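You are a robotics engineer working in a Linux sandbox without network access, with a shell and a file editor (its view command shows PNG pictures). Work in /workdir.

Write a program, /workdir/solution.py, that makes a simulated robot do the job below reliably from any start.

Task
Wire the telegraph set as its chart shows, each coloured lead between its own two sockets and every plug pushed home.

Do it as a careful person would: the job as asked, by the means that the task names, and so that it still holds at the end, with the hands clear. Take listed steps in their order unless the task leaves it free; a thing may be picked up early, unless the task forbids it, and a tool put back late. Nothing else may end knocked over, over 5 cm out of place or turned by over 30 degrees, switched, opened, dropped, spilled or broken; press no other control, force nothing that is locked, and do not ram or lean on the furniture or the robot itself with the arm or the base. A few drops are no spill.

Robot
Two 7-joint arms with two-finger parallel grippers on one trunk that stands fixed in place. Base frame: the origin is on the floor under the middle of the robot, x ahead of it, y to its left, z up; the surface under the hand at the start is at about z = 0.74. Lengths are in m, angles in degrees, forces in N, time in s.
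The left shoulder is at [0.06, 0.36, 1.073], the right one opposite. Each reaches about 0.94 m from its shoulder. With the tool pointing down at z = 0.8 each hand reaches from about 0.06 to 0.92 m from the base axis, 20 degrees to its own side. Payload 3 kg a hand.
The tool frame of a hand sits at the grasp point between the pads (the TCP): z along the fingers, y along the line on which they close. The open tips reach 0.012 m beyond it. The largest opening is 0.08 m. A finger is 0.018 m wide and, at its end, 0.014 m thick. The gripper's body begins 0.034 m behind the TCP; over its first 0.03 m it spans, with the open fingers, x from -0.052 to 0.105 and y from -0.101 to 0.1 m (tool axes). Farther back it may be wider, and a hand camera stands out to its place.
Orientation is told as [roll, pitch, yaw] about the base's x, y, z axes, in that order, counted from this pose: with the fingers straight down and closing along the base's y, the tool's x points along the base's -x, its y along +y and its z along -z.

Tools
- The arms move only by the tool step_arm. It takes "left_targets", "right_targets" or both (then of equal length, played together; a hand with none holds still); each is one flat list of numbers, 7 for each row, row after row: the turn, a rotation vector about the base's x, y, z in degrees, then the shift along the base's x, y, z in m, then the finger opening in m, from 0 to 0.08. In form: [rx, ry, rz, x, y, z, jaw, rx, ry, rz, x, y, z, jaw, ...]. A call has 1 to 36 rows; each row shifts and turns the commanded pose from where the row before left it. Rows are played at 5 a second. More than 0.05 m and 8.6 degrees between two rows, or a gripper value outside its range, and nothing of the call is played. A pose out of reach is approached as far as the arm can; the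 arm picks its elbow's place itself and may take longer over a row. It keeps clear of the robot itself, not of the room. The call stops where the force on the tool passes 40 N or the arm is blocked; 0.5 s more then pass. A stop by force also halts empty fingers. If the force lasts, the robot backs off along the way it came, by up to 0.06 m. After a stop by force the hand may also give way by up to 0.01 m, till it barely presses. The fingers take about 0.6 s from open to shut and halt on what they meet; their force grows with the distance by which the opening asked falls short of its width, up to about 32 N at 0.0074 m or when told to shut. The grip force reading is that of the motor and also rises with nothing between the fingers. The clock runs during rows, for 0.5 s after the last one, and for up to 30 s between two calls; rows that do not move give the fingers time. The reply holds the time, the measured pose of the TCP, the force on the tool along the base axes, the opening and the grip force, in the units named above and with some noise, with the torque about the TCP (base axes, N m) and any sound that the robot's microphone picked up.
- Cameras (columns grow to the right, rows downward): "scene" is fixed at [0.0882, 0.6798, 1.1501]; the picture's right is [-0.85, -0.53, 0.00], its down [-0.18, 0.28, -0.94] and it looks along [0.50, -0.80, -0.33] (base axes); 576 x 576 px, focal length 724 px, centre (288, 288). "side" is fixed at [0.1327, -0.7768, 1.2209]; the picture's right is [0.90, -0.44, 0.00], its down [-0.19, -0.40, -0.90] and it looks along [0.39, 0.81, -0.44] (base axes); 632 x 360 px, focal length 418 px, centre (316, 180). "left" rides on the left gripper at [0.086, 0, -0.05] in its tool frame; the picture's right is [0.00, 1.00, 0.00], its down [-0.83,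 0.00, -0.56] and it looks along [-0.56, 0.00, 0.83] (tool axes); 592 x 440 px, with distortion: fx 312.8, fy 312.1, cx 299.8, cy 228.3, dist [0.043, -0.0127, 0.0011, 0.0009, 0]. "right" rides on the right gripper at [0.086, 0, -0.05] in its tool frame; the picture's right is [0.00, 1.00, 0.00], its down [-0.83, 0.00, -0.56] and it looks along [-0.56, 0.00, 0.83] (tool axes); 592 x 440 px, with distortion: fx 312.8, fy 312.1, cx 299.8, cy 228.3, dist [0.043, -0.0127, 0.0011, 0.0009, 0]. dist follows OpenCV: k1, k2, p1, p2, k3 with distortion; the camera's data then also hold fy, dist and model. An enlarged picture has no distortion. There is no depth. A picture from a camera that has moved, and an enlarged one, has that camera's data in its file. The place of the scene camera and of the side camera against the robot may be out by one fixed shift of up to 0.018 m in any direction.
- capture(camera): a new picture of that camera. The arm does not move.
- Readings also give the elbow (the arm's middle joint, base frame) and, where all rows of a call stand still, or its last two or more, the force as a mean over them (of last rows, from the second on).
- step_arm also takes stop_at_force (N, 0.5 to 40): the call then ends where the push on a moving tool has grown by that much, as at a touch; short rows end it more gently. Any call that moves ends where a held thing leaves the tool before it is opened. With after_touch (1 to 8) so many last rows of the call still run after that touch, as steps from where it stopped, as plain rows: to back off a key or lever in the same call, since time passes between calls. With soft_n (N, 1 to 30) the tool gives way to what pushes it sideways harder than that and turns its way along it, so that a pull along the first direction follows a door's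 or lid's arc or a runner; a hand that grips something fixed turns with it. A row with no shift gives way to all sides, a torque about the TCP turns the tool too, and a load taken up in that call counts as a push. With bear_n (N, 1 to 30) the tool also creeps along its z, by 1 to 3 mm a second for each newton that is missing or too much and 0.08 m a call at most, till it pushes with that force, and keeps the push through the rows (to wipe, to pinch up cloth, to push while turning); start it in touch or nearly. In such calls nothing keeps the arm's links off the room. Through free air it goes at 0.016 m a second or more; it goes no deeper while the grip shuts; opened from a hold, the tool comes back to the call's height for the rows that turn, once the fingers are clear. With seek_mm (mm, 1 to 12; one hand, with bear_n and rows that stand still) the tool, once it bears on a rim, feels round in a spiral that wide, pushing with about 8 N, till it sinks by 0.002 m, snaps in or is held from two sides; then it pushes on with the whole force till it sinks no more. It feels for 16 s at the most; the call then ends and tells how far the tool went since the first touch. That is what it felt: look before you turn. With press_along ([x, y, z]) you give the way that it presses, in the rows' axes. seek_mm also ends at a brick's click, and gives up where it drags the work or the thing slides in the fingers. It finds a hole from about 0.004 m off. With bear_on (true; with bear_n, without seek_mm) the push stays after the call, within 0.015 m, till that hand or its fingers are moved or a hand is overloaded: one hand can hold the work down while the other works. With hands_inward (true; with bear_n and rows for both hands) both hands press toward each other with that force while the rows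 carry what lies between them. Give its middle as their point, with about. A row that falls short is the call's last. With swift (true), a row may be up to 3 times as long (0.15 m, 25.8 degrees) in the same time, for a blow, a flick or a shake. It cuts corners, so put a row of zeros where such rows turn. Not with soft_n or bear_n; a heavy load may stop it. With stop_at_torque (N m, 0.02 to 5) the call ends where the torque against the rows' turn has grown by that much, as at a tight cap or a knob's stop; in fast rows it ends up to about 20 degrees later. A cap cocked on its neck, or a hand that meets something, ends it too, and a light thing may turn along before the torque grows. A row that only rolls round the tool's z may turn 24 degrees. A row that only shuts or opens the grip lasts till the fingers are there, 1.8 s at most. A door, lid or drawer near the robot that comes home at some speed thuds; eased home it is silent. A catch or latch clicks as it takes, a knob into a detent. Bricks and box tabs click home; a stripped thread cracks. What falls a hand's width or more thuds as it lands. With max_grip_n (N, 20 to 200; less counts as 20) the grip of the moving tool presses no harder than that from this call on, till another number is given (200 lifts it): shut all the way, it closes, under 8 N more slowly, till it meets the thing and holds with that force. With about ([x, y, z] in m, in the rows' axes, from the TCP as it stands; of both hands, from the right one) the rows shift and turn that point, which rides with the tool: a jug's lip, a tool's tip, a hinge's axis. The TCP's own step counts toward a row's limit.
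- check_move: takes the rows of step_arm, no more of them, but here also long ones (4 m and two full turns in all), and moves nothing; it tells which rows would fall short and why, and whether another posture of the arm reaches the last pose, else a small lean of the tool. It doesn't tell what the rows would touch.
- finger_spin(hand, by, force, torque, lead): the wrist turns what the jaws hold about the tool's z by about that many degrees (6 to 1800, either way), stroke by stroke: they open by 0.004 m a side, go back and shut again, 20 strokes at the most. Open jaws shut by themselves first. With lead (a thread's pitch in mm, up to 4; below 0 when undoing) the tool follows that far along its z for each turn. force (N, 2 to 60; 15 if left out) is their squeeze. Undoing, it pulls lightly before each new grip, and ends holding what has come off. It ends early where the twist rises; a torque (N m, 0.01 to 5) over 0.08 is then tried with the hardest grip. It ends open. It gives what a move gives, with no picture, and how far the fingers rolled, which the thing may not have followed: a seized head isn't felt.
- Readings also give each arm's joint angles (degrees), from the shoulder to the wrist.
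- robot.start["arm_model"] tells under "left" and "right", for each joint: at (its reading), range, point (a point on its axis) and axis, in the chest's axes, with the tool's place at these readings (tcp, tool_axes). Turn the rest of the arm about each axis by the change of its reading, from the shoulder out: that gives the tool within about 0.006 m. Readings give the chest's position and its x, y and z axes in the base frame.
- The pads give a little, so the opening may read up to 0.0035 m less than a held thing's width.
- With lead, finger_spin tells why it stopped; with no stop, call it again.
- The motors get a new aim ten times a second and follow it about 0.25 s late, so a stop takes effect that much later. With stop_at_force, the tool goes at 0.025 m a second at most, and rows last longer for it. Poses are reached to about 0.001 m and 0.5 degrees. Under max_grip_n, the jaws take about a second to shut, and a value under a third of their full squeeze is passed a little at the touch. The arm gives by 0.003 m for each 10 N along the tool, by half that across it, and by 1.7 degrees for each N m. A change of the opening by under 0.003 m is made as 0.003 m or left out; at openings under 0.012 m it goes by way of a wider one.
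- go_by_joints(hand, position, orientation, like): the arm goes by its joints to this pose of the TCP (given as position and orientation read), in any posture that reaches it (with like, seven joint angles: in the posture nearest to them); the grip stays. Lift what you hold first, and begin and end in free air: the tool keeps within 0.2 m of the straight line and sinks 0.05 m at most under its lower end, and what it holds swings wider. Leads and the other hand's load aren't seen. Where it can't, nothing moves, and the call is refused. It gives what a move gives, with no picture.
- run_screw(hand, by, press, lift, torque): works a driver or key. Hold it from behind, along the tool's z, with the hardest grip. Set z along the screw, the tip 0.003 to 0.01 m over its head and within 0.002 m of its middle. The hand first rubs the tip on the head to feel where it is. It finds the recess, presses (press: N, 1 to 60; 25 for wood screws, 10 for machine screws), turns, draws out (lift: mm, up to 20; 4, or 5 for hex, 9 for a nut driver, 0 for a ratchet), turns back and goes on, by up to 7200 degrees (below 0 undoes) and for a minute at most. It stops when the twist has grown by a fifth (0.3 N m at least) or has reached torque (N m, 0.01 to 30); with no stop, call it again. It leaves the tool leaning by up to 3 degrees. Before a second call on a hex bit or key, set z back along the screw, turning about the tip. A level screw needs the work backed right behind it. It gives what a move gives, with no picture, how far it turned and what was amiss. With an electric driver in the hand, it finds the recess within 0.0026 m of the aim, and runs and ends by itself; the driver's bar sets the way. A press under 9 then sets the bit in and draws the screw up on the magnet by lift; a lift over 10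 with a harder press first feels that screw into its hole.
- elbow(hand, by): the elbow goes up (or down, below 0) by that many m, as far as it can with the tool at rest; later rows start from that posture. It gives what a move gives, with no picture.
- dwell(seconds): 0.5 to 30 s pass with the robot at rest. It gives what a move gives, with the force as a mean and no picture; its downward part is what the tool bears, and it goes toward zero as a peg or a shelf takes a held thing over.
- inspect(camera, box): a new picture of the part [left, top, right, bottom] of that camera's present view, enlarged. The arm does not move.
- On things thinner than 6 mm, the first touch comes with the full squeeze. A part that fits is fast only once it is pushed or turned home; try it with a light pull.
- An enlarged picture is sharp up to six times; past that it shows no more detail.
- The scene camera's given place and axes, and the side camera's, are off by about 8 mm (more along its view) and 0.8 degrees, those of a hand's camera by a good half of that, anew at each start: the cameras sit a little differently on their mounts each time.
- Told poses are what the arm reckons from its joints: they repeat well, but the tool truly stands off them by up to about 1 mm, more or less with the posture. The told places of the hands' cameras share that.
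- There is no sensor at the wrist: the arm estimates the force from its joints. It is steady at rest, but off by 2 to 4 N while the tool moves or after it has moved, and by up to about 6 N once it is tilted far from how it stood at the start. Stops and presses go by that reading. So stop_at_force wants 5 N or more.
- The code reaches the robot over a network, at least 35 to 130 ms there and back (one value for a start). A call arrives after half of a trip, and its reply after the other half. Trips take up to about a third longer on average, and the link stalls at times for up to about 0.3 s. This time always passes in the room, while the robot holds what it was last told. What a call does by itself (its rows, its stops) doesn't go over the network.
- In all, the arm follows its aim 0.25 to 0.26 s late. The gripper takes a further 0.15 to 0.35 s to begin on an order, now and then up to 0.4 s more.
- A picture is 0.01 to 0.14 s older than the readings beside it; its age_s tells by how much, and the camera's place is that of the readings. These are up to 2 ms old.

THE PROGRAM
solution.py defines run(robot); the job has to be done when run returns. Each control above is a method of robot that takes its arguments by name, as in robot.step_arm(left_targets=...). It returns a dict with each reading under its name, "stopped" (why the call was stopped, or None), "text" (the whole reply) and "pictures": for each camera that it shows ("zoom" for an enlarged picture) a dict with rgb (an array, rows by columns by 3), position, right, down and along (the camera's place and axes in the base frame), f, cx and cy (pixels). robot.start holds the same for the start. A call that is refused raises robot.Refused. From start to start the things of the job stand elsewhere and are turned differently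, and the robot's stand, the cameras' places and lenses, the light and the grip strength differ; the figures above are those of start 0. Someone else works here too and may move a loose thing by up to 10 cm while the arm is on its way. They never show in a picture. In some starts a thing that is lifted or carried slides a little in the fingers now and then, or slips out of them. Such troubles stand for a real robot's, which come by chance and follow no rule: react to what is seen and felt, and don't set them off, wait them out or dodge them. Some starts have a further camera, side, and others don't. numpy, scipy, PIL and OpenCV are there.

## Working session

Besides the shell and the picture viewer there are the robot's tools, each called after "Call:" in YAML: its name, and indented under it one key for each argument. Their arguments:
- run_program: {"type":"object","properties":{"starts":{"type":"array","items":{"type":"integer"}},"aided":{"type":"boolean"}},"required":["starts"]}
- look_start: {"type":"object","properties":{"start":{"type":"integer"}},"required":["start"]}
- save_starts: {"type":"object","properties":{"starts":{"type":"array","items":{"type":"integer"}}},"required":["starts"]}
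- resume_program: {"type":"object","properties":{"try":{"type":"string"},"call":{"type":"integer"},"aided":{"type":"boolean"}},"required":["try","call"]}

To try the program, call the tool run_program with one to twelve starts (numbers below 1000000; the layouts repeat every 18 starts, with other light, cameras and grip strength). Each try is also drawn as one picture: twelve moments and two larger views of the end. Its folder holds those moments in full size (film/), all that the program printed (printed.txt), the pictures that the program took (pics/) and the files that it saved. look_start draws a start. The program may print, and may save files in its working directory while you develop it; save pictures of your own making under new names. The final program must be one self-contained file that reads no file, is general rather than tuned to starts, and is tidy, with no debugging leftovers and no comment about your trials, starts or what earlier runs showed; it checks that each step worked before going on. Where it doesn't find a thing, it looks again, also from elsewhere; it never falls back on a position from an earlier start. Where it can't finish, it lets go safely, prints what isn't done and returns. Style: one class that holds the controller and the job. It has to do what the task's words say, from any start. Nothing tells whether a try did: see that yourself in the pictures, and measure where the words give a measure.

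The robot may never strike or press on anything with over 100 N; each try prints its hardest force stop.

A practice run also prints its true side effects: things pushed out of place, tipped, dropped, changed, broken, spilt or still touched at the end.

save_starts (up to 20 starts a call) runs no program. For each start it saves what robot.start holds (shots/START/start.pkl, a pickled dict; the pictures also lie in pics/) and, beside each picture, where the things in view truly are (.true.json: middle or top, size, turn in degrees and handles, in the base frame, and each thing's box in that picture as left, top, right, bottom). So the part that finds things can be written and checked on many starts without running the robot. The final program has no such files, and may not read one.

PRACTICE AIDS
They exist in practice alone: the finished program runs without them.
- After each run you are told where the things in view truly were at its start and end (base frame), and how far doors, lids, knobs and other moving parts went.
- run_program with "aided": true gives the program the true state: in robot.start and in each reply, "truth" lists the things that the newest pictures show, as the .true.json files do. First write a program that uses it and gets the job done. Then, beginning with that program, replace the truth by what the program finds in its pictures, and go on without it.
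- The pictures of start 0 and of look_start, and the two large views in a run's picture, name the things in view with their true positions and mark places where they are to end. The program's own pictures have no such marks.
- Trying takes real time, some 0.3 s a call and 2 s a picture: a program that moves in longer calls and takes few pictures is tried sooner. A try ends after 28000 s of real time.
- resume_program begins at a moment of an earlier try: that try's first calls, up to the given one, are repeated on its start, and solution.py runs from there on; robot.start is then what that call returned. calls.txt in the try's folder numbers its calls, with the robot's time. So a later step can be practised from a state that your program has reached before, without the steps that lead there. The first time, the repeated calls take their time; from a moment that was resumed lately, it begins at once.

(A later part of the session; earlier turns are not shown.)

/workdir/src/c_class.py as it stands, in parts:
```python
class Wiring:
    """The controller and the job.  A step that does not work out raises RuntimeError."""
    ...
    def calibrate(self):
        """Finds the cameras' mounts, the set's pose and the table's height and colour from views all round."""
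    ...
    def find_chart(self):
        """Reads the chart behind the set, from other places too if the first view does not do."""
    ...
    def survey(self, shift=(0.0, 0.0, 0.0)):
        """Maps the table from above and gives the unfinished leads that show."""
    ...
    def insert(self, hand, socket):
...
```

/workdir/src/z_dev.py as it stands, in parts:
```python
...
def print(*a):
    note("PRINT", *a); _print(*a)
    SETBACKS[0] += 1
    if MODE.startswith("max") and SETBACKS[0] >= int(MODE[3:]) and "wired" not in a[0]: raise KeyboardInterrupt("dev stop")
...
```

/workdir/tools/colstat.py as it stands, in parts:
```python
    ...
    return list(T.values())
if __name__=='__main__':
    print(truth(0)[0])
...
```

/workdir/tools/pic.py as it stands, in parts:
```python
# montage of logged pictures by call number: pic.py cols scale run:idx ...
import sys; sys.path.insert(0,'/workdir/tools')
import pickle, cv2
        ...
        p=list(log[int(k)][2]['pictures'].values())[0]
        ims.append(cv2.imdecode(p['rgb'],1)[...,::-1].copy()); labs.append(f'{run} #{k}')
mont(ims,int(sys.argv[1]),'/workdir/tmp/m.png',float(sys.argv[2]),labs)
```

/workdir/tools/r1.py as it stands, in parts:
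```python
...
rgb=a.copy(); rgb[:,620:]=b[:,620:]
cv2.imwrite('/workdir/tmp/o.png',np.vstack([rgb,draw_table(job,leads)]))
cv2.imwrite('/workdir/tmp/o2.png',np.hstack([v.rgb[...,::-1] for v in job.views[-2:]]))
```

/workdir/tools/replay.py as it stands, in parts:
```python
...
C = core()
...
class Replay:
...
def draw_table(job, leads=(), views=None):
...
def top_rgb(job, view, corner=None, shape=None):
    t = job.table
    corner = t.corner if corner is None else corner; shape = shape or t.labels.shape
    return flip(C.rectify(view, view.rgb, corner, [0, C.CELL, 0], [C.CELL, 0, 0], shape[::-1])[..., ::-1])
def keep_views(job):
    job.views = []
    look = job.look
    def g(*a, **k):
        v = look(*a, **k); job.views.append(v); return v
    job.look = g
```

Call:
run_program:
  starts: [1,3,5,6]
  aided: true

```text
start 1: the program ran to its end; ended at 614 s after 405 calls; force stops 0; side effects: none; picture: runs/014_start1/film.png
truly, at the start (base frame, m): red lead middle [0.509, 0.091, 0.743]; red plug middle [0.515, 0.329, 0.747], turned 0.0 degrees; red plug middle [0.499, -0.147, 0.747], turned 178.0 degrees; yellow lead middle [0.556, 0.099, 0.743]; yellow plug middle [0.565, 0.337, 0.747], turned -2.0 degrees; yellow plug middle [0.55, -0.139, 0.747], turned 178.0 degrees; blue lead middle [0.451, -0.082, 0.744]; blue plug middle [0.43, 0.152, 0.75], turned 13.0 degrees; blue plug middle [0.428, -0.318, 0.747], turned 168.0 degrees; green lead middle [0.409, 0.017, 0.743]; green plug middle [0.456, 0.25, 0.747], turned -12.0 degrees; green plug middle [0.359, -0.216, 0.747], turned 168.0 degrees; lens tube middle [0.605, 0.465, 0.8], turned -90.0 degrees; new wheel middle [0.53, -0.485, 0.772], turned -90.0 degrees; black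 eyepiece middle [0.55, 0.465, 0.77], turned -90.0 degrees; swivel mirror middle [0.494, 0.465, 0.784], turned -75.0 degrees
truly, at the end (base frame, m): red lead middle [0.519, 0.053, 0.756]; red plug middle [0.63, 0.134, 0.774], turned -93.0 degrees; red plug middle [0.627, 0.062, 0.774], turned -93.0 degrees; yellow lead middle [0.538, -0.036, 0.763]; yellow plug middle [0.624, 0.005, 0.774], turned -93.0 degrees; yellow plug middle [0.613, -0.197, 0.774], turned -93.0 degrees; blue lead middle [0.49, -0.187, 0.753]; blue plug middle [0.617, -0.125, 0.774], turned -94.0 degrees; blue plug middle [0.61, -0.255, 0.774], turned -93.0 degrees; green lead middle [0.529, 0.051, 0.759]; green plug middle [0.634, 0.192, 0.774], turned -92.0 degrees; green plug middle [0.62, -0.067, 0.774], turned -93.0 degrees; swivel mirror middle [0.494, 0.465, 0.784], turned -75.0 degrees; knurled nut middle [0.405, 0.42, 0.747], turned -90.0 degrees; new wheel middle [0.53, -0.485, 0.772], turned -90.0 degrees; brass column middle [0.4, 0.505, 0.757], turned -90.0 degrees
all four leads are wired as the chart shows, and every plug is home
steps: rake wire wire drag rake drag wire rake rake rake drag wire wire

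start 3: the program ran to its end; ended at 642 s after 455 calls; force stops 0; side effects: none; picture: runs/014_start3/film.png
truly, at the start (base frame, m): red lead middle [0.503, 0.03, 0.743]; red plug middle [0.504, 0.268, 0.747], turned 0.0 degrees; red plug middle [0.502, -0.208, 0.747], turned 180.0 degrees; yellow lead middle [0.392, -0.12, 0.743]; yellow plug middle [0.409, 0.117, 0.747], turned -4.0 degrees; yellow plug middle [0.382, -0.358, 0.747], turned 177.0 degrees; blue lead middle [0.443, -0.024, 0.743]; blue plug middle [0.425, 0.213, 0.747], turned 2.0 degrees; blue plug middle [0.459, -0.262, 0.747], turned -175.0 degrees; green lead middle [0.423, 0.066, 0.744]; green plug middle [0.462, 0.3, 0.747], turned -8.0 degrees; green plug middle [0.351, -0.156, 0.747], turned 147.0 degrees; telegraph set middle [0.639, 0.004, 0.813], turned -96.0 degrees; new wheel middle [0.53, -0.485, 0.772], turned -90.0 degrees; wiring chart middle [0.843, -0.028, 0.873], turned -89.0 degrees; lens tube middle [0.605, 0.465, 0.8], turned -90.0 degrees
truly, at the end (base frame, m): red lead middle [0.308, 0.226, 0.732]; red plug middle [0.405, 0.396, 0.747], turned -64.0 degrees; red plug middle [0.369, 0.019, 0.748], turned -147.0 degrees; yellow lead middle [0.365, -0.26, 0.743]; yellow plug middle [0.386, -0.024, 0.747], turned -9.0 degrees; yellow plug middle [0.396, -0.493, 0.747], turned -161.0 degrees; blue lead middle [0.396, -0.118, 0.757]; blue plug middle [0.529, -0.068, 0.774], turned -100.0 degrees; blue plug middle [0.504, -0.195, 0.774], turned -101.0 degrees; green lead middle [0.46, 0.142, 0.754]; green plug middle [0.593, 0.244, 0.774], turned -101.0 degrees; green plug middle [0.541, -0.011, 0.774], turned -101.0 degrees; new wheel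 middle [0.53, -0.485, 0.772], turned -90.0 degrees; telegraph set middle [0.621, 0.01, 0.813], turned -101.0 degrees; wheel stand middle [0.57, -0.485, 0.756], turned -90.0 degrees; thumb nut middle [0.555, -0.614, 0.82], turned -90.0 degrees
setback: the lead is caught
laying a plug down: the right arm fell short
setback: the yellow plug does not lie as it seemed to
steps: rake rake rake wire drag wire put_plug_down put_plug_down drag drag drag drag drag drag wire drag wire

start 5: the program ran to its end; ended at 536 s after 372 calls; force stops 0; side effects: none; picture: runs/014_start5/film.png
truly, at the start (base frame, m): red lead middle [0.569, -0.012, 0.743]; red plug middle [0.568, 0.226, 0.747], turned 0.0 degrees; red plug middle [0.569, -0.25, 0.747], turned -180.0 degrees; yellow lead middle [0.475, -0.094, 0.743]; yellow plug middle [0.483, 0.141, 0.747], turned -8.0 degrees; yellow plug middle [0.469, -0.331, 0.747], turned 178.0 degrees; blue lead middle [0.469, -0.016, 0.744]; blue plug middle [0.515, 0.217, 0.747], turned -10.0 degrees; blue plug middle [0.441, -0.25, 0.747], turned 175.0 degrees; green lead middle [0.527, 0.128, 0.743]; green plug middle [0.552, 0.365, 0.747], turned -6.0 degrees; green plug middle [0.5, -0.108, 0.747], turned 174.0 degrees; new wheel middle [0.58, -0.435, 0.772], turned -90.0 degrees; knurled nut middle [0.455, 0.47, 0.747], turned -90.0 degrees; wheel stand middle [0.62, -0.435, 0.756], turned -90.0 degrees; swivel mirror middle [0.544, 0.515, 0.784], turned -75.0 degrees
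truly, at the end (base frame, m): red lead middle [0.548, 0.136, 0.753]; red plug middle [0.672, 0.192, 0.774], turned -95.0 degrees; red plug middle [0.666, 0.12, 0.774], turned -94.0 degrees; yellow lead middle [0.536, -0.035, 0.755]; yellow plug middle [0.661, 0.062, 0.774], turned -95.0 degrees; yellow plug middle [0.644, -0.139, 0.774], turned -95.0 degrees; blue lead middle [0.329, -0.291, 0.712]; blue plug middle [0.44, -0.143, 0.747], turned -48.0 degrees; blue plug middle [0.415, -0.371, 0.747], turned -78.0 degrees; green lead middle [0.556, 0.135, 0.757]; green plug middle [0.677, 0.249, 0.774], turned -95.0 degrees; green plug middle [0.655, -0.01, 0.774], turned -95.0 degrees; new wheel middle [0.58, -0.435, 0.772], turned -90.0 degrees; thumb nut middle [0.605, -0.564, 0.82], turned -90.0 degrees; wheel stand middle [0.62, -0.435, 0.756], turned -90.0 degrees; spring barrel middle [0.605, -0.607, 0.786], turned -90.0 degrees
setback: the yellow plug does not lie as it seemed to
setback: the yellow plug does not lie as it seemed to
setback: the grip on the blue lead failed
steps: rake wire wire drag drag wire wire drag wire drag drag drag

start 6: the program ran to its end; ended at 1112 s after 851 calls; force stops 0; side effects: none; picture: runs/014_start6/film.png
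truly, at the start (base frame, m): red lead middle [0.531, 0.044, 0.743]; red plug middle [0.53, 0.282, 0.747], turned 0.0 degrees; red plug middle [0.532, -0.194, 0.747], turned -180.0 degrees; yellow lead middle [0.378, 0.036, 0.743]; yellow plug middle [0.406, 0.263, 0.747], turned -26.0 degrees; yellow plug middle [0.369, -0.2, 0.747], turned 166.0 degrees; blue lead middle [0.462, 0.058, 0.743]; blue plug middle [0.45, 0.295, 0.747], turned 3.0 degrees; blue plug middle [0.471, -0.18, 0.747], turned -177.0 degrees; green lead middle [0.416, 0.13, 0.744]; green plug middle [0.448, 0.365, 0.747], turned -10.0 degrees; green plug middle [0.351, -0.095, 0.747], turned 156.0 degrees; lens tube middle [0.605, 0.565, 0.8], turned -90.0 degrees; swivel mirror middle [0.494, 0.565, 0.784], turned -75.0 degrees; black eyepiece middle [0.55, 0.565, 0.77], turned -90.0 degrees; new wheel middle [0.53, -0.385, 0.772], turned -90.0 degrees
truly, at the end (base frame, m): red lead middle [0.444, 0.26, 0.753]; red plug middle [0.57, 0.262, 0.774], turned -103.0 degrees; red plug middle [0.555, 0.192, 0.774], turned -103.0 degrees; yellow lead middle [0.346, -0.235, 0.724]; yellow plug middle [0.298, -0.13, 0.583], turned 82.0 degrees; yellow plug middle [0.377, -0.445, 0.747], turned 174.0 degrees; blue lead middle [0.394, -0.093, 0.764]; blue plug middle [0.512, 0.008, 0.774], turned -101.0 degrees; blue plug middle [0.483, -0.118, 0.774], turned -103.0 degrees; green lead middle [0.447, 0.223, 0.755]; green plug middle [0.584, 0.318, 0.774], turned -103.0 degrees; green plug middle [0.521, 0.066, 0.773], turned -101.0 degrees; thumb nut middle [0.555, -0.514, 0.82], turned -90.0 degrees; new wheel middle [0.53, -0.385, 0.772], turned -90.0 degrees; knurled nut middle [0.405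, 0.52, 0.747], turned -90.0 degrees; swivel mirror middle [0.494, 0.565, 0.784], turned -75.0 degrees
setback: the blue plug does not lie as it seemed to
green lead: the arm was stopped on its way
not done; sockets without a plug: ['KEY 2', 'NEEDLE 1', 'SOUNDER 1']
steps: rake rake drag wire wire put_plug_down wire rake rake rake rake rake wire drag drag rake drag rake drag rake rake drag rake drag rake drag rake rake rake rake drag
```

```bash
cd /workdir; cat > tools/tr.sh <<'EOF'
#!/bin/bash
# compact trace
cd /workdir; python3 - "$@" <<'PY'
import sys,re
run=sys.argv[1]; last=0; out=[]
for l in open(f'runs/{run}/trace.txt'):
    l=l.rstrip()
    m=re.match(r'      #(\d+)',l)
    if m:
        last=int(m.group(1))
        if 'stopped' in l and "force': 6" not in l: out.append(f'   #{last} STOP '+re.sub(r'; the commanded.*','',l[12:])[:260])
        elif 'seek_mm' in l: out.append(f'   #{last} seek '+re.sub(r'.*\] o','o',l)[:150])
        continue
    if l.startswith(('      check','edge','> check_set','< touch_down','> calibrate','< rake','mount','< search','< read','! ')): continue
    if l.startswith('< fit_set'):
        if len(sys.argv)>2: out.append(f'#{last} '+l[:90])
        continue
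    l=re.sub(r'np.int64','',l); l=re.sub(r' +',' ',l)
    if l.startswith('> ') and '<' in l: l=l[:l.index(' cov')]+' '+(l[l.rindex('>, [')+3:] if '>, [' in l else '')
    out.append(f'#{last} '+l[:520])
print('\n'.join(out))
PY
EOF
chmod +x tools/tr.sh; tools/tr.sh 014_start3; grep -A4 '> check_set' runs/014_start3/trace.txt | grep fit_set | cut -c1-60
```

```text
#27 < survey (<red cov [[0.502 0.266] 90 m0.97 L480 NOGRIP] [[ 0.502 -0.206] -90 m0.97 L480 NOGRIP]>, <yellow cov{(2)} [[0.408 0.114] 87 m0.95 L485 NOGRIP] [[ 0.384 -0.36 ] -93 m0.92 L485 r -0.07]>, <green cov{(3)} [[0.46 0.298] 82 m0.98 L480 l -0.06] [[ 0.354 -0.154] -123 m0.98 L480 NOGRIP]>, <blue cov [[0.422 0.21 ] 92 m0.98 L480 l 1.03] [[ 0.46 -0.259] -85 m0.98 L480 NOGRIP]>) 1.1s
#27 > rake (<blue [[ 0.46 -0.259] -85 m0.98 L480 NOGRIP])
#47 < survey (<red cov [[0.502 0.266] 90 m0.98 L480 NOGRIP] [[ 0.502 -0.205] -90 m0.97 L480 NOGRIP]>, <yellow cov{(2)} [[0.408 0.114] 87 m0.95 L480 l 1.12] [[ 0.383 -0.355] -93 m0.91 L480 r -0.07]>, <green cov{(3)} [[0.46 0.298] 82 m0.98 L480 l -0.06] [[ 0.353 -0.153] -123 m0.98 L480 r 0.27]>, <blue cov [[0.422 0.21 ] 92 m0.98 L480 l 1.03] [[ 0.436 -0.26 ] -91 m0.98 L480 r -0.05]>) 1.3s
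#47 > rake (<red [[0.502 0.266] 90 m0.98 L480 NOGRIP])
#70 < survey (<red cov [[0.47 0.27] 89 m0.97 L480 l 1.04] [[ 0.502 -0.199] -90 m0.98 L480 NOGRIP]>, <yellow cov{(2)} [[0.408 0.114] 87 m0.94 L485 l 1.14] [[ 0.384 -0.36 ] -94 m0.92 L485 r -0.07]>, <green cov{(3)} [[0.46 0.298] 83 m0.97 L485 l 1.25] [[ 0.352 -0.156] -123 m0.98 L485 r 0.27]>, <blue cov [[0.422 0.212] 92 m0.97 L485 l 1.03] [[ 0.436 -0.262] -91 m0.98 L485 r -0.05]>) 1.3s
#70 > rake (<red [[ 0.502 -0.199] -90 m0.98 L480 NOGRIP])
#94 < survey (<red cov [[0.47 0.27] 92 m0.97 L480 l 1.04] [[ 0.436 -0.196] -94 m0.95 L480 r 0.97]>, <yellow cov{(2)} [[0.408 0.114] 87 m0.95 L485 NOGRIP] [[ 0.382 -0.36 ] -93 m0.92 L485 r -0.07]>, <green cov{(3)} [[0.46 0.298] 82 m0.98 L485 l 0.24] [[ 0.352 -0.156] -123 m0.98 L485 NOGRIP]>, <blue cov [[0.422 0.21 ] 93 m0.97 L480 l 1.03] [[ 0.434 -0.26 ] -80 m0.97 L480 r -0.05]>) 1.6s
#94 > wire (<blue 
#94 > pick_plug (3, (1.025, left, ([0.4233 0.2063 0.7459], 92.65, 12)))
#107 > pick_plug (3, (-0.05129, right, ([ 0.4337 -0.2564 0.7459], -80.04, 12)))
#114 > lift_by_both_plugs ()
#116 > insert (right, 7)
#119 < aim_at [ 0.5535 -0.2127 0.774 ] 0.1s
#120 < fit_held_plug ([ 0.0135 -0.0003 -0.0107], -11.5, 1.112) 0.6s
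   #123 STOP 156.4 {'bear_n': 22, 'seek_mm': 5} r [0.5386, -0.2104, 0.7828] [-0.5, -10.2, -6.4] F[-1.7, -0.2, -0.8] o0.0128 stopped in row 2 (right hand): it sank and bears again, or is held from two sides
#123 < push_home True 0.0s
#125 > insert (left, 5)
#128 < aim_at [ 0.5663 -0.0828 0.7728] 0.1s
#129 < fit_held_plug ([ 0.0143 0.0001 -0.0151], -9.921, 1.136) 0.6s
   #132 STOP 171.0 {'bear_n': 22, 'seek_mm': 5} l [0.5499, -0.0823, 0.7856] [0.4, -8.1, -5.3] F[0.2, 0.6, 0.6] o0.0125 stopped in row 2 (left hand): it sank and bears again, or is held from two sides
#132 < push_home True 0.0s
#142 < survey (<red cov [[0.47 0.27] 92 m0.97 L485 l 1.20] [[ 0.436 -0.198] -96 m0.89 L485 NOGRIP]>, <yellow cov{(2)} [[0.406 0.114] 87 m0.94 L485 l 1.06] [[ 0.383 -0.359] -93 m0.92 L485 r -0.07]>, <green cov [[0.456 0.298] 79 m0.97 L485 NOGRIP] [[ 0.35 -0.158] -123 m0.90 L485 NOGRIP]>) 1.3s
#142 > drag (<red [[ 0.436 -0.198] -96 m0.89 L485 NOGRIP])
#142 > pick_cable (0, (0.3678, right, ([ 0.4405 -0.1609 0.7459], -90, 12)))
#168 < survey (<red cov [[0.478 0.346] 100 m0.97 L485 l -0.07] [[ 0.432 -0.118] -80 m0.98 L485 r -0.02]>, <yellow cov{(2)} [[0.406 0.114] 87 m0.94 L485 NOGRIP] [[ 0.382 -0.36 ] -94 m0.92 L485 r -0.07]>, <green cov [[0.456 0.298] 79 m0.98 L485 l 0.97] [[ 0.35 -0.158] -122 m0.89 L485 NOGRIP]>) 1.3s
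#168 > wire (<red 
#168 > pick_plug (0, (-0.06847, left, ([0.4794 0.3424 0.7459], 99.95, 12)))
#179 > pick_plug (0, (-0.02268, right, ([ 0.4326 -0.1134 0.7459], -79.65, 12)))
#186 > lift_by_both_plugs ()
   #187 STOP 248.7 {'stop_at_force': 20} l [0.4177, 0.3474, 0.8738] [0.4, -12.0, 90.6] F[1.7, 1.8, 2.5] o0.0125 r [0.3743, -0.1012, 0.8716] [0.5, -12.6, -82.4] F[9.1, 0.7, -5.9] o0.0128 stopped in row 5 (right hand): the force on the tool changed by as much as was asked
#187 PRINT setback: the lead is caught
#187 > put_plug_down (left)
#197 > put_plug_down (right)
#200 PRINT laying a plug down: the right arm fell short
#219 < survey (<red cov [[0.435 0.29 ] 24 m0.88 L475 l -0.06] [[ 0.353 -0.082] -67 m0.95 L475 NOGRIP]>, <yellow cov{(2)} [[0.407 0.114] 87 m0.94 L485 l 1.06] [[ 0.385 -0.358] -94 m0.91 L485 r -0.07]>, <green cov [[0.463 0.296] 80 m0.97 L480 NOGRIP] [[ 0.354 -0.159] -118 m0.98 L480 r 0.12]>) 1.3s
#219 > drag (<green [[0.463 0.296] 80 m0.97 L480 NOGRIP])
#219 > pick_cable (2, (0.3486, left, ([0.456 0.2568 0.7459], 79.82, 12)))
#246 < survey (<red cov [[0.435 0.29 ] 24 m0.88 L475 l -0.06] [[ 0.353 -0.082] -67 m0.95 L475 NOGRIP]>, <yellow cov{(2)} [[0.407 0.114] 87 m0.95 L485 NOGRIP] [[ 0.384 -0.359] -94 m0.91 L485 r -0.07]>, <green cov [[0.453 0.248] 79 m0.98 L480 l -0.05] [[ 0.337 -0.202] -118 m0.98 L480 NOGRIP]>) 1.3s
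#246 > drag (<green [[ 0.337 -0.202] -118 m0.98 L480 NOGRIP])
#246 > pick_cable (2, (3.671, left, ([0.4319 0.1456 0.7459], -101.3, 12)))
#272 < survey (<red cov [[0.433 0.294] 28 m0.88 L475 l -0.06] [[ 0.353 -0.082] -66 m0.95 L475 NOGRIP]>, <yellow cov{(2)} [[0.409 0.114] 77 m0.93 L485 NOGRIP] [[ 0.384 -0.355] -94 m0.91 L485 r -0.07]>, <green cov{(1)} [[0.467 0.294] 72 m0.97 L480 NOGRIP] [[ 0.351 -0.162] -104 m0.99 L480 NOGRIP]>) 1.3s
#272 > drag (<red [[ 0.353 -0.082] -66 m0.95 L475 NOGRIP])
#272 > pick_cable (0, (1.104, left, ([ 0.3232 -0.0216 0.7459], -102.7, 12)))
#297 < survey (<red cov{(1)} [[0.429 0.38 ] 50 m0.86 L480 NOGRIP] [[ 0.331 -0.032] -141 m0.90 L480 NOGRIP]>, <yellow cov{(0), (2)} [[0.411 0.116] 73 m0.78 L490 NOGRIP] [[ 0.384 -0.355] -94 m0.91 L490 r -0.07]>, <green cov{(0), (1)} [[0.465 0.294] 74 m0.98 L480 l -0.06] [[ 0.353 -0.162] -104 m0.99 L480 NOGRIP]>) 1.4s
#297 > drag (<red [[0.429 0.38 ] 50 m0.86 L480 NOGRIP])
#297 > pick_cable (0, (0.3302, left, ([0.4047 0.349 0.7459], 53.13, 12)))
#322 < survey (<red cov{(1)} [[0.397 0.382] 63 m0.89 L485 l -0.08] [[ 0.329 -0.034] -141 m0.90 L485 NOGRIP]>, <yellow cov{(0), (2)} [[0.411 0.114] 74 m0.77 L490 NOGRIP] [[ 0.383 -0.356] -94 m0.92 L490 r -0.07]>, <green cov{(0), (1)} [[0.465 0.294] 73 m0.98 L485 l -0.06] [[ 0.35 -0.163] -104 m0.98 L485 NOGRIP]>) 1.4s
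#322 > drag (<red [[ 0.329 -0.034] -141 m0.90 L485 NOGRIP])
#322 > pick_cable (0, (0.402, left, ([ 0.3589 -0.0102 0.7459], -141.3, 12)))
#348 < survey (<red cov [[0.397 0.384] 61 m0.88 L480 l -0.08] [[ 0.371 -0.014] -147 m0.91 L480 NOGRIP]>, <yellow cov{(0), (2)} [[0.405 0.12 ] 75 m0.94 L485 l 1.04] [[ 0.383 -0.35 ] -94 m0.92 L485 r -0.07]>, <green cov{(0)} [[0.465 0.286] 76 m0.98 L480 l -0.06] [[ 0.35 -0.169] -106 m0.99 L480 r -0.03]>) 1.2s
#348 > drag (<red [[ 0.371 -0.014] -147 m0.91 L480 NOGRIP])
#348 > pick_cable (0, (1.284, left, ([0.45 0.0818 0.7459], -98.11, 12)))
#376 < survey (<red cov [[0.403 0.392] 25 m0.90 L480 NOGRIP] [[0.375 0.026] -103 m0.96 L480 r 0.16]>, <yellow cov{(0), (2)} [[0.405 0.12 ] 77 m0.95 L485 l 1.38] [[ 0.383 -0.35 ] -94 m0.92 L485 r -0.07]>, <green cov [[0.463 0.286] 76 m0.98 L480 l -0.06] [[ 0.35 -0.169] -106 m0.98 L480 r -0.03]>) 1.5s
#376 > wire (<green 
#376 > pick_plug (2, (-0.05644, left, ([0.4629 0.2822 0.7459], 76, 12)))
#391 > pick_plug (2, (-0.03309, right, ([ 0.3502 -0.1655 0.7459], -106.1, 12)))
#398 > lift_by_both_plugs ()
#400 > insert (left, 0)
#403 < aim_at [0.5985 0.2419 0.7732] 0.1s
#404 < fit_held_plug ([ 0.0141 0.0001 -0.0124], -11.64, 1.114) 0.5s
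   #407 STOP 570.7 {'bear_n': 22, 'seek_mm': 5} l [0.5877, 0.244, 0.7822] [0.0, -10.4, -11.0] F[4.8, -1.4, -0.8] o0.0128 stopped in row 2 (left hand): it sank and bears again, or is held from two sides
#407 < push_home True 0.0s
#409 > insert (right, 4)
#412 < aim_at [ 0.5524 -0.0137 0.7738] 0.1s
#413 < fit_held_plug ([ 0.0149 -0.0004 -0.0111], -11.6, 1.125) 0.6s
   #416 STOP 585.8 {'bear_n': 22, 'seek_mm': 5} r [0.5371, -0.0104, 0.7823] [-0.4, -10.7, -10.9] F[-2.2, 1.5, -1.2] o0.0128 stopped in row 2 (right hand): it sank and bears again, or is held from two sides
#416 < push_home True 0.0s
#426 < survey (<red cov [[0.403 0.392] 24 m0.90 L480 NOGRIP] [[0.377 0.024] -104 m0.96 L480 r 1.26]>, <yellow cov [[0.415 0.12 ] 84 m0.93 L485 NOGRIP] [[ 0.386 -0.351] -94 m0.92 L485 r -0.07]>) 1.1s
#426 > drag (<yellow [[0.415 0.12 ] 84 m0.93 L485 NOGRIP])
#426 > pick_cable (1, (1.299, right, ([ 0.389 -0.0057 0.7459], 92.09, 12)))
#451 < survey (<red cov [[0.403 0.394] 23 m0.90 L465 NOGRIP] [[0.366 0.021] -55 m0.97 L465 NOGRIP]>, <yellow cov [[ 0.385 -0.026] 83 m0.95 L485 l 0.01] [[ 0.397 -0.494] -71 m0.88 L485 r -0.10]>) 1.2s
#451 > wire (<yellow 
#451 > pick_plug (1, (0.006038, left, ([ 0.385 -0.0302 0.7459], 82.78, 12)))
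#455 PRINT setback: the yellow plug does not lie as it seemed to
< fit_set ([ 0.5764  0.0105  0.7737 -5.7797 -0.1393], ((0, 1
< fit_set ([ 0.5764  0.0102  0.7737 -5.7815 -0.1563], ((0, 1
< fit_set ([ 0.5763  0.0103  0.7737 -5.784  -0.1356], ((0, 1
< fit_set ([ 0.5764  0.01    0.774  -5.8018 -0.1726], ((0, 1
< fit_set ([ 0.5765  0.0104  0.7734 -5.7503 -0.095 ], ((0, 1
< fit_set ([ 0.5764  0.0102  0.7737 -5.7795 -0.1204], ((0, 1
< fit_set ([ 0.5764  0.0102  0.7737 -5.7795 -0.1204], ((), (
< fit_set ([  0.5571   0.0216   0.7737 -10.5792  -0.0952], (
< fit_set ([  0.557    0.0216   0.7736 -10.6663  -0.12  ], (
< fit_set ([  0.5571   0.022    0.7737 -10.6222  -0.072 ], (
< fit_set ([  0.5572   0.022    0.7737 -10.5845  -0.085 ], (
< fit_set ([  0.5569   0.0219   0.7737 -10.6431  -0.1125], (
< fit_set ([  0.5569   0.0219   0.7735 -10.6448  -0.1315], (
< fit_set ([  0.559    0.0216   0.7738 -11.1484  -0.1127], (
< fit_set ([  0.5591   0.022    0.7737 -11.1279  -0.1065], (
```

```bash
cd /workdir && sed -n '/#186 /,/#203 /p' runs/014_start3/trace.txt | cut -c1-260 | grep -v '^      check'; cat > tools/r2.py <<'EOF'
# rectified views of the surveys of a run, by the call number of the survey's end: r2.py run:n:n
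import sys,re; sys.path.insert(0,'/workdir/tools')
from replay import *
def prep(run):
    job=C.Wiring(Replay(run)); keep_views(job)
    job.calibrate(); job.find_chart()
    job.move=lambda *a,**k: True
    return job
def state_at(job,run,n):
    last=0; job.plugged=set(); inset=False
    for l in open(f'/workdir/runs/{run}/trace.txt'):
        m=re.match(r'      #(\d+)',l)
        if m: last=int(m.group(1))
        if last>n: break
        if l.startswith('> insert'): s=int(l.split(',')[1].strip(' )\n')); inset=False
        if l.startswith('< push_home True'): job.plugged.add(s)
        if l.startswith('> check_set'): inset=True
        if l.startswith('< fit_set') and inset: job.set_pose=np.array(l[l.index('[')+1:l.index(']')].split(),float)
def redo(job,run,n):
    state_at(job,run,n)
    log=job.robot.log; i=n
    while not (log[i][0]=='capture' and log[i][1]['camera']=='left'): i-=1
    job.robot.i=i-1
    leads=job.survey()
    a,b=[top_rgb(job,v) for v in job.views[-2:]]
    m=int(620-job.set_pose[1]/2*1000)
    rgb=a.copy(); rgb[:,m:]=b[:,m:]
    return leads,rgb,draw_table(job,leads)
if __name__=='__main__':
    rows=[]; both='-l' in sys.argv
    for a in sys.argv[1:]:
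        if a=='-l': continue
        run,*ks=a.split(':')
        job=prep(run)
        for k in map(int,ks):
            leads,rgb,lab=redo(job,run,k)
            rgb=rgb[110:530,90:-90].copy(); cv2.putText(rgb,f'{run} #{k}',(5,410),0,0.7,(255,255,255),2)
            rows+= [rgb,lab[110:530,90:-90]] if both else [rgb]
    if len(rows)%2: rows.append(0*rows[0])
    cv2.imwrite('/workdir/tmp/o.png',cv2.resize(np.vstack([np.hstack(rows[i:i+2]) for i in range(0,len(rows),2)]),None,fx=0.72,fy=0.72,interpolation=cv2.INTER_AREA))
EOF
python3 tools/r2.py 014_start3:94:142:168:219:272:297:376:451
```

```text
      #186 t242.2  r [0.4312, -0.1165, 0.7549] [-0.2, -12.1, -79.6] F[0.8, 0.9, 1.1] o0.0128 
> lift_by_both_plugs ()
      #187 t248.7 {'stop_at_force': 20} l [0.4177, 0.3474, 0.8738] [0.4, -12.0, 90.6] F[1.7, 1.8, 2.5] o0.0125 r [0.3743, -0.1012, 0.8716] [0.5, -12.6, -82.4] F[9.1, 0.7, -5.9] o0.0128 stopped in row 5 (right hand): the force on the tool changed by as much as 
! lift_by_both_plugs RuntimeError('the lead is caught')
! wire RuntimeError('the lead is caught')
PRINT setback: the lead is caught
> put_plug_down (left)
      #188 t249.9  l [0.4172, 0.3376, 0.9181] [-0.3, -12.2, 90.7] F[1.7, -0.7, -0.6] o0.0125 
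      #191 t258.1 {'stop_at_force': 15} l [0.4372, 0.2538, 0.7996] [0.2, -11.5, 79.7] F[1.2, 0.1, 1.7] o0.0125 
      #192 t258.9  l [0.4367, 0.2529, 0.7981] [-0.5, -12.2, 80.3] F[0.8, 0.8, 2.0] o0.0125 
      #193 t261.5 {'stop_at_force': 8} l [0.4362, 0.253, 0.7596] [0.2, -12.1, 79.8] F[1.4, -0.6, -0.7] o0.0125 
      #194 t263.5 {'stop_at_force': 6} l [0.4363, 0.253, 0.7571] [0.1, -12.1, 79.8] F[1.1, 1.7, 1.8] o0.0125 stopped in row 7 (left hand): the force on the tool changed by as much as was asked; the commanded pose now lies on the row's line, as far along as the
      #195 t264.3  l [0.4364, 0.253, 0.7575] [0.2, -12.1, 79.8] F[1.8, 1.2, -0.2] o0.0125 
< touch_down True 0.0s
      #196 t265.5  l [0.4364, 0.253, 0.7576] [-0.2, -12.1, 80.2] F[1.1, 0.8, -0.1] o0.0255 
      #197 t267.1  l [0.4349, 0.2427, 0.917] [0.1, -11.6, 80.1] F[2.3, 0.1, -1.3] o0.0255 
> put_plug_down (right)
      #198 t268.4  r [0.3727, -0.0912, 0.9163] [-0.1, -13.1, -82.9] F[8.6, 0.8, -8.0] o0.0128 
      #200 t273.2 {'stop_at_force': 15} r [0.4231, -0.0353, 0.9071] [0.1, -11.8, -77.3] F[1.1, 0.1, -0.9] o0.0128  right hand out of reach, approached as far as the arm can: row 3 (row 3: the arm would meet the other arm; short by 0.038 m and 3.0 degrees)
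! put_plug_down RuntimeError('the right arm fell short')
PRINT laying a plug down: the right arm fell short
      #201 t274.4  r [0.4233, -0.0351, 0.799] [0.2, -11.7, -77.4] F[-0.2, 0.4, 0.9] o0.0128 
      #202 t277.0 {'stop_at_force': 8} r [0.4232, -0.0351, 0.76] [-0.6, -11.9, -77.2] F[0.3, 0.4, 1.3] o0.0128 
      #203 t278.9 {'stop_at_force': 6} r [0.4238, -0.0356, 0.7579] [0.1, -11.7, -76.8] F[0.0, -0.3, 3.0] o0.0128 stopped in row 6 (right hand): the force on the tool changed by as much as was asked; the commanded pose now lies on the row's line, as far along a
```

View /workdir/tmp/o.png

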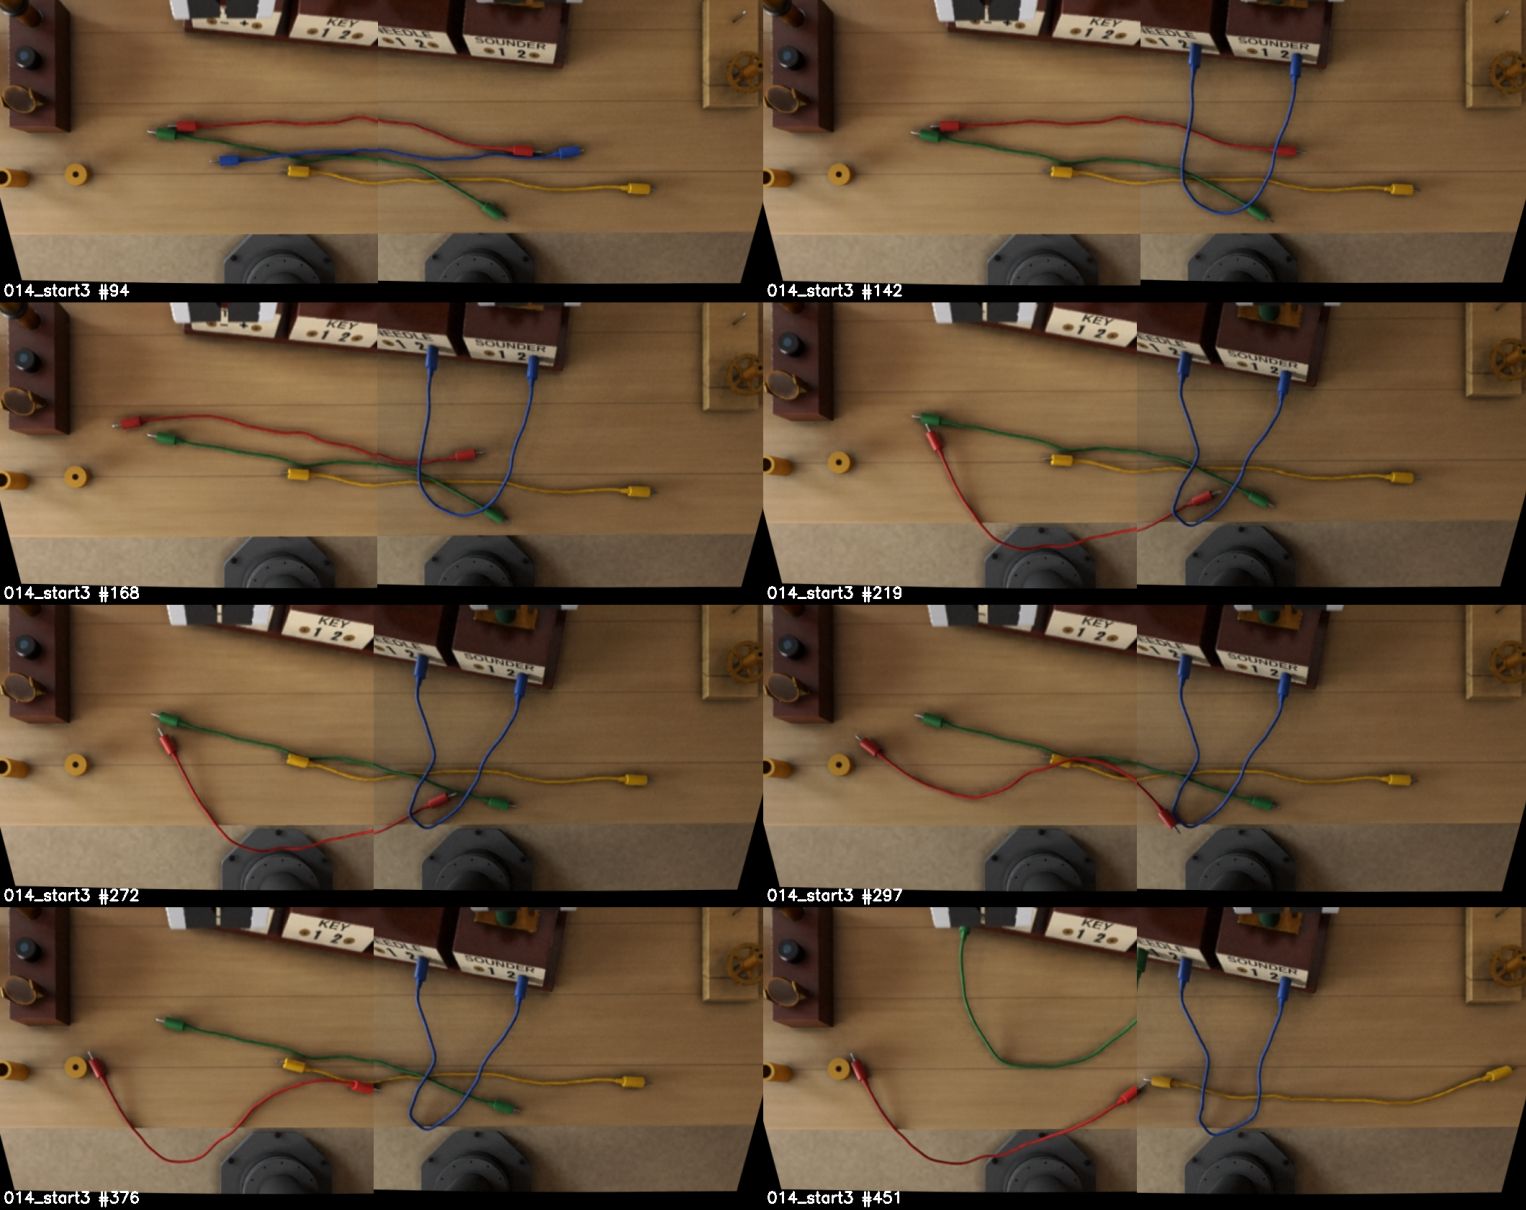

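```bash
cd /workdir && tools/tr.sh 014_start6 | grep -v 'pick_\|aim_at\|push_home' | cut -c1-330 | head -48; grep -A4 '> check_set' runs/014_start6/trace.txt | grep fit_set | cut -c1-60 | head -9
```

```text
#27 < survey (<red cov [[0.528 0.28 ] 91 m0.98 L480 NOGRIP] [[ 0.532 -0.192] -90 m0.97 L480 NOGRIP]>, <yellow cov{(2)} [[0.402 0.26 ] 67 m0.95 L480 l 0.98] [[ 0.37 -0.198] -105 m0.96 L480 r -0.04]>, <green cov [[0.446 0.364] 81 m0.96 L480 l -0.07] [[ 0.352 -0.092] -114 m0.96 L480 r 1.35]>, <blue cov [[0.446 0.294] 95 m0.98 L480 
#27 > rake (<red [[0.528 0.28 ] 91 m0.98 L480 NOGRIP])
#50 < survey (<red cov [[0.486 0.284] 94 m0.98 L485 l -0.06] [[ 0.534 -0.188] -89 m0.97 L485 NOGRIP]>, <yellow cov{(2)} [[0.402 0.262] 67 m0.95 L480 l 0.98] [[ 0.371 -0.196] -105 m0.96 L480 r -0.04]>, <green cov [[0.444 0.366] 81 m0.96 L485 l -0.07] [[ 0.352 -0.094] -114 m0.96 L485 r 1.35]>, <blue cov [[0.446 0.296] 95 m0.98 L48
#50 > rake (<red [[ 0.534 -0.188] -89 m0.97 L485 NOGRIP])
#74 < survey (<red cov [[0.484 0.282] 95 m0.98 L485 l -0.06] [[ 0.466 -0.186] -93 m0.96 L485 NOGRIP]>, <yellow cov{(2)} [[0.402 0.262] 67 m0.95 L480 l 0.98] [[ 0.372 -0.196] -105 m0.96 L480 r -0.04]>, <green cov [[0.444 0.366] 81 m0.96 L485 l -0.07] [[ 0.35 -0.094] -114 m0.97 L485 r 1.35]>, <blue cov [[0.446 0.294] 94 m0.98 L480
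#74 > drag (<blue [[ 0.454 -0.177] -94 m0.94 L480 NOGRIP])
#103 < survey (<red cov [[0.493 0.284] 100 m0.97 L485 l 0.98] [[ 0.469 -0.188] -95 m0.97 L485 r -0.04]>, <yellow cov{(2)} [[0.403 0.262] 67 m0.95 L485 l -0.05] [[ 0.369 -0.2 ] -105 m0.96 L485 r -0.04]>, <green cov{(3)} [[0.441 0.37 ] 88 m0.97 L485 l -0.07] [[ 0.353 -0.093] -113 m0.97 L485 r 1.19]>, <blue cov{(0)} [[0.457 0.332] 
#103 > wire (<red 
#125 > lift_by_both_plugs ()
#127 > insert (left, 1)
#131 < fit_held_plug ([ 0.0132 0.0001 -0.0142], -10.71, 1.149) 0.5s
   #134 STOP 174.8 {'bear_n': 22, 'seek_mm': 5} l [0.5941, 0.2684, 0.7843] [-0.3, -9.2, -2.1] F[-0.3, 3.0, -0.9] o0.0129 stopped in row 2 (left hand): it sank and bears again, or is held from two sides
   #135 STOP 180.4 {'bear_n': 30, 'seek_mm': 1} l [0.5948, 0.2683, 0.7845] [1.1, -8.9, -2.4] F[-1.1, 2.7, 0.7] o0.0129 stopped in row 2 (left hand): it sank and bears again, or is held from two sides
#137 > insert (right, 2)
#141 < fit_held_plug ([ 0.0165 -0.0001 -0.0135], -11.69, 1.152) 0.5s
   #144 STOP 195.6 {'bear_n': 22, 'seek_mm': 5} r [0.5905, 0.1954, 0.7807] [-1.5, -11.5, -2.6] F[-2.9, 0.8, 0.8] o0.0129 stopped in row 2 (right hand): it sank and bears again, or is held from two sides
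#154 < survey (<yellow cov{(2), (3)} [[0.395 0.274] 77 m0.91 L485 NOGRIP] [[ 0.37 -0.197] -105 m0.96 L485 r -0.04]>, <green cov{(3)} [[0.443 0.37 ] 86 m0.96 L485 l -0.07] [[ 0.355 -0.093] -113 m0.96 L485 r 1.22]>, <blue cov [[0.469 0.338] 104 m0.95 L485 l 0.23] [[ 0.435 -0.105] -63 m0.96 L485 r -0.02]>) 1.3s
#154 > wire (<blue 
#168 PRINT setback: the blue plug does not lie as it seemed to
#168 > put_plug_down (left)
#185 < survey (<yellow cov{(2)} [[0.397 0.284] noplug L500 NOGRIP] [[ 0.369 -0.2 ] -105 m0.96 L500 r -0.04]>, <green cov{(3)} [[0.443 0.37 ] 87 m0.97 L485 l 0.08] [[ 0.355 -0.093] -113 m0.96 L485 r 1.22]>, <blue cov [[0.473 0.418] 84 m0.95 L485 l -0.08] [[ 0.446 -0.05 ] -93 m0.96 L485 r -0.01]>) 1.4s
#194 < survey (<yellow cov{(2)} [[0.423 0.198] noplug L475 NOGRIP] [[ 0.369 -0.2 ] -105 m0.96 L475 r -0.04]>, <green cov{(3)} [[0.443 0.368] 87 m0.97 L485 l 0.96] [[ 0.355 -0.092] -113 m0.96 L485 r 1.22]>, <blue cov [[0.473 0.416] 84 m0.94 L485 l -0.08] [[ 0.445 -0.051] -93 m0.96 L485 r -0.01]>) 1.3s
#203 < survey (<yellow cov{(2)} [[0.395 0.286] noplug L500 NOGRIP] [[ 0.369 -0.198] -105 m0.94 L500 r -0.04]>, <green cov{(3)} [[0.443 0.37 ] 86 m0.96 L485 l 0.08] [[ 0.356 -0.093] -113 m0.94 L485 r 1.22]>, <blue cov{(1), (2)} [[0.473 0.418] 84 m0.95 L545 l -0.08] [[ 0.447 -0.05 ] -94 m0.94 L545 r -0.01]>) 1.6s
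#203 > wire (<green 
#222 > lift_by_both_plugs ()
#224 > insert (left, 0)
#228 < fit_held_plug ([ 0.0135 0.0002 -0.0152], -11.65, 1.151) 0.6s
   #231 STOP 316.9 {'bear_n': 22, 'seek_mm': 5} l [0.6114, 0.3278, 0.785] [0.5, -6.8, -4.0] F[8.0, 4.6, -1.7] o0.0125 stopped in row 2 (left hand): it sank and bears again, or is held from two sides
#233 > insert (right, 4)
#237 < fit_held_plug ([ 0.0164 -0. -0.0165], -11.68, 1.13) 0.5s
   #240 STOP 339.0 {'bear_n': 22, 'seek_mm': 5} r [0.5858, 0.0663, 0.7854] [-1.4, -8.5, -1.2] F[-3.1, -0.4, -0.4] o0.0125 stopped in row 2 (right hand): it sank and bears again, or is held from two sides
   #241 seek o0.0125  the right tool went since the first touch: [0.0006, 0.0, 0.0001]
   #243 STOP 358.6  r [0.5422, 0.0681, 0.8382] [-0.5, -8.6, -1.3] F[0.1, -0.2, -0.5] o0.0 stopped in row 3 (right hand): the held thing left the tool
#243 PRINT green lead: the arm was stopped on its way
   #246 STOP 362.6 {'stop_at_force': 8} r [0.5342, 0.0679, 0.7857] [0.0, -8.7, -1.3] F[-1.9, -0.9, 0.4] o0.0 stopped in row 5 (right hand): the force on the tool changed by as much as was asked
#262 < survey (<yellow cov [[0.395 0.272] 83 m0.96 L480 NOGRIP] [[ 0.371 -0.196] -100 m0.96 L480 r -0.04]>, <green cov [[0.561 0.054] -0 m0.82 L465 NOGRIP]>, <blue cov [[0.461 0.418] 88 m0.96 L485 l -0.08] [[ 0.445 -0.05 ] -93 m0.96 L485 r -0.01]>) 1.4s
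#262 > rake (<green [[0.561 0.054] -0 m0.82 L465 NOGRIP])
   #269 STOP 388.4 {'stop_at_force': 8} l [0.5462, 0.0748, 0.7899] [-0.4, -15.2, -5.6] F[0.2, 2.5, 3.1] o0.0 stopped in row 5 (left hand): the force on the tool changed by as much as was asked
#279 < survey (<yellow cov [[0.395 0.272] 83 m0.97 L485 NOGRIP] [[ 0.369 -0.198] -100 m0.97 L485 NOGRIP]>, <green cov [[0.561 0.056] -0 m0.82 L465 NOGRIP]>, <blue cov [[0.461 0.418] 88 m0.95 L485 l -0.08] [[ 0.446 -0.051] -93 m0.96 L485 r -0.01]>) 1.4s
#279 > rake (<green [[0.561 0.056] -0 m0.82 L465 NOGRIP])
   #285 STOP 405.5 {'stop_at_force': 8} l [0.5391, 0.077, 0.7862] [-0.3, -15.2, -5.6] F[0.6, 2.5, 1.6] o0.0 stopped in row 6 (left hand): the force on the tool changed by as much as was asked
#295 < survey (<yellow cov [[0.395 0.272] 82 m0.97 L485 NOGRIP] [[ 0.369 -0.198] -100 m0.97 L485 NOGRIP]>, <green cov [[0.561 0.056] -2 m0.82 L465 NOGRIP]>, <blue cov [[0.461 0.42 ] 89 m0.96 L485 l -0.08] [[ 0.446 -0.051] -93 m0.96 L485 r -0.01]>) 1.4s
#295 > rake (<green [[0.561 0.056] -2 m0.82 L465 NOGRIP])
   #301 STOP 424.7 {'stop_at_force': 8} l [0.5464, 0.0748, 0.7902] [-0.1, -15.1, -6.3] F[0.4, 2.4, 2.4] o0.0 stopped in row 4 (left hand): the force on the tool changed by as much as was asked
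#311 < survey (<yellow cov [[0.393 0.27 ] 83 m0.96 L480 NOGRIP] [[ 0.37 -0.197] -100 m0.97 L480 r -0.04]>, <green cov [[0.561 0.056] -1 m0.82 L465 NOGRIP]>, <blue cov [[0.459 0.418] 89 m0.95 L485 l -0.08] [[ 0.445 -0.052] -93 m0.95 L485 r -0.01]>) 1.5s
#311 > rake (<green [[0.561 0.056] -1 m0.82 L465 NOGRIP])
   #318 STOP 443.1 {'stop_at_force': 8} l [0.5378, 0.0772, 0.7861] [-0.1, -15.0, -5.7] F[1.1, 1.1, 1.7] o0.0 stopped in row 5 (left hand): the force on the tool changed by as much as was asked
#328 < survey (<yellow cov [[0.395 0.272] 82 m0.97 L485 NOGRIP] [[ 0.369 -0.198] -100 m0.97 L485 r -0.04]>, <green cov [[0.563 0.056] -2 m0.85 L470 NOGRIP]>, <blue cov [[0.461 0.42 ] 88 m0.96 L485 l -0.08] [[ 0.445 -0.049] -93 m0.95 L485 r -0.01]>) 1.4s
< fit_set ([ 0.6022  0.1025  0.7732 -2.4118 -0.0052], ((0, 1
< fit_set ([ 0.6022  0.1029  0.7729 -2.3706 -0.0015], ((0, 1
< fit_set ([ 0.6023  0.1025  0.7732 -2.4425 -0.0595], ((0, 1
< fit_set ([ 0.6027  0.1016  0.7723 -2.4799 -0.1626], ((0, 1
< fit_set ([ 0.6027  0.1017  0.7724 -2.4242 -0.1276], ((0, 3
< fit_set ([ 0.6027  0.1014  0.7723 -2.4905 -0.1284], ((0, 3
< fit_set ([ 0.6027  0.1014  0.7723 -2.4905 -0.1284], ((), (
< fit_set ([ 0.587   0.1016  0.772  -5.829  -0.2237], ((3, 5
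< fit_set ([ 0.5869  0.1018  0.772  -5.8875 -0.2772], ((3, 5
```

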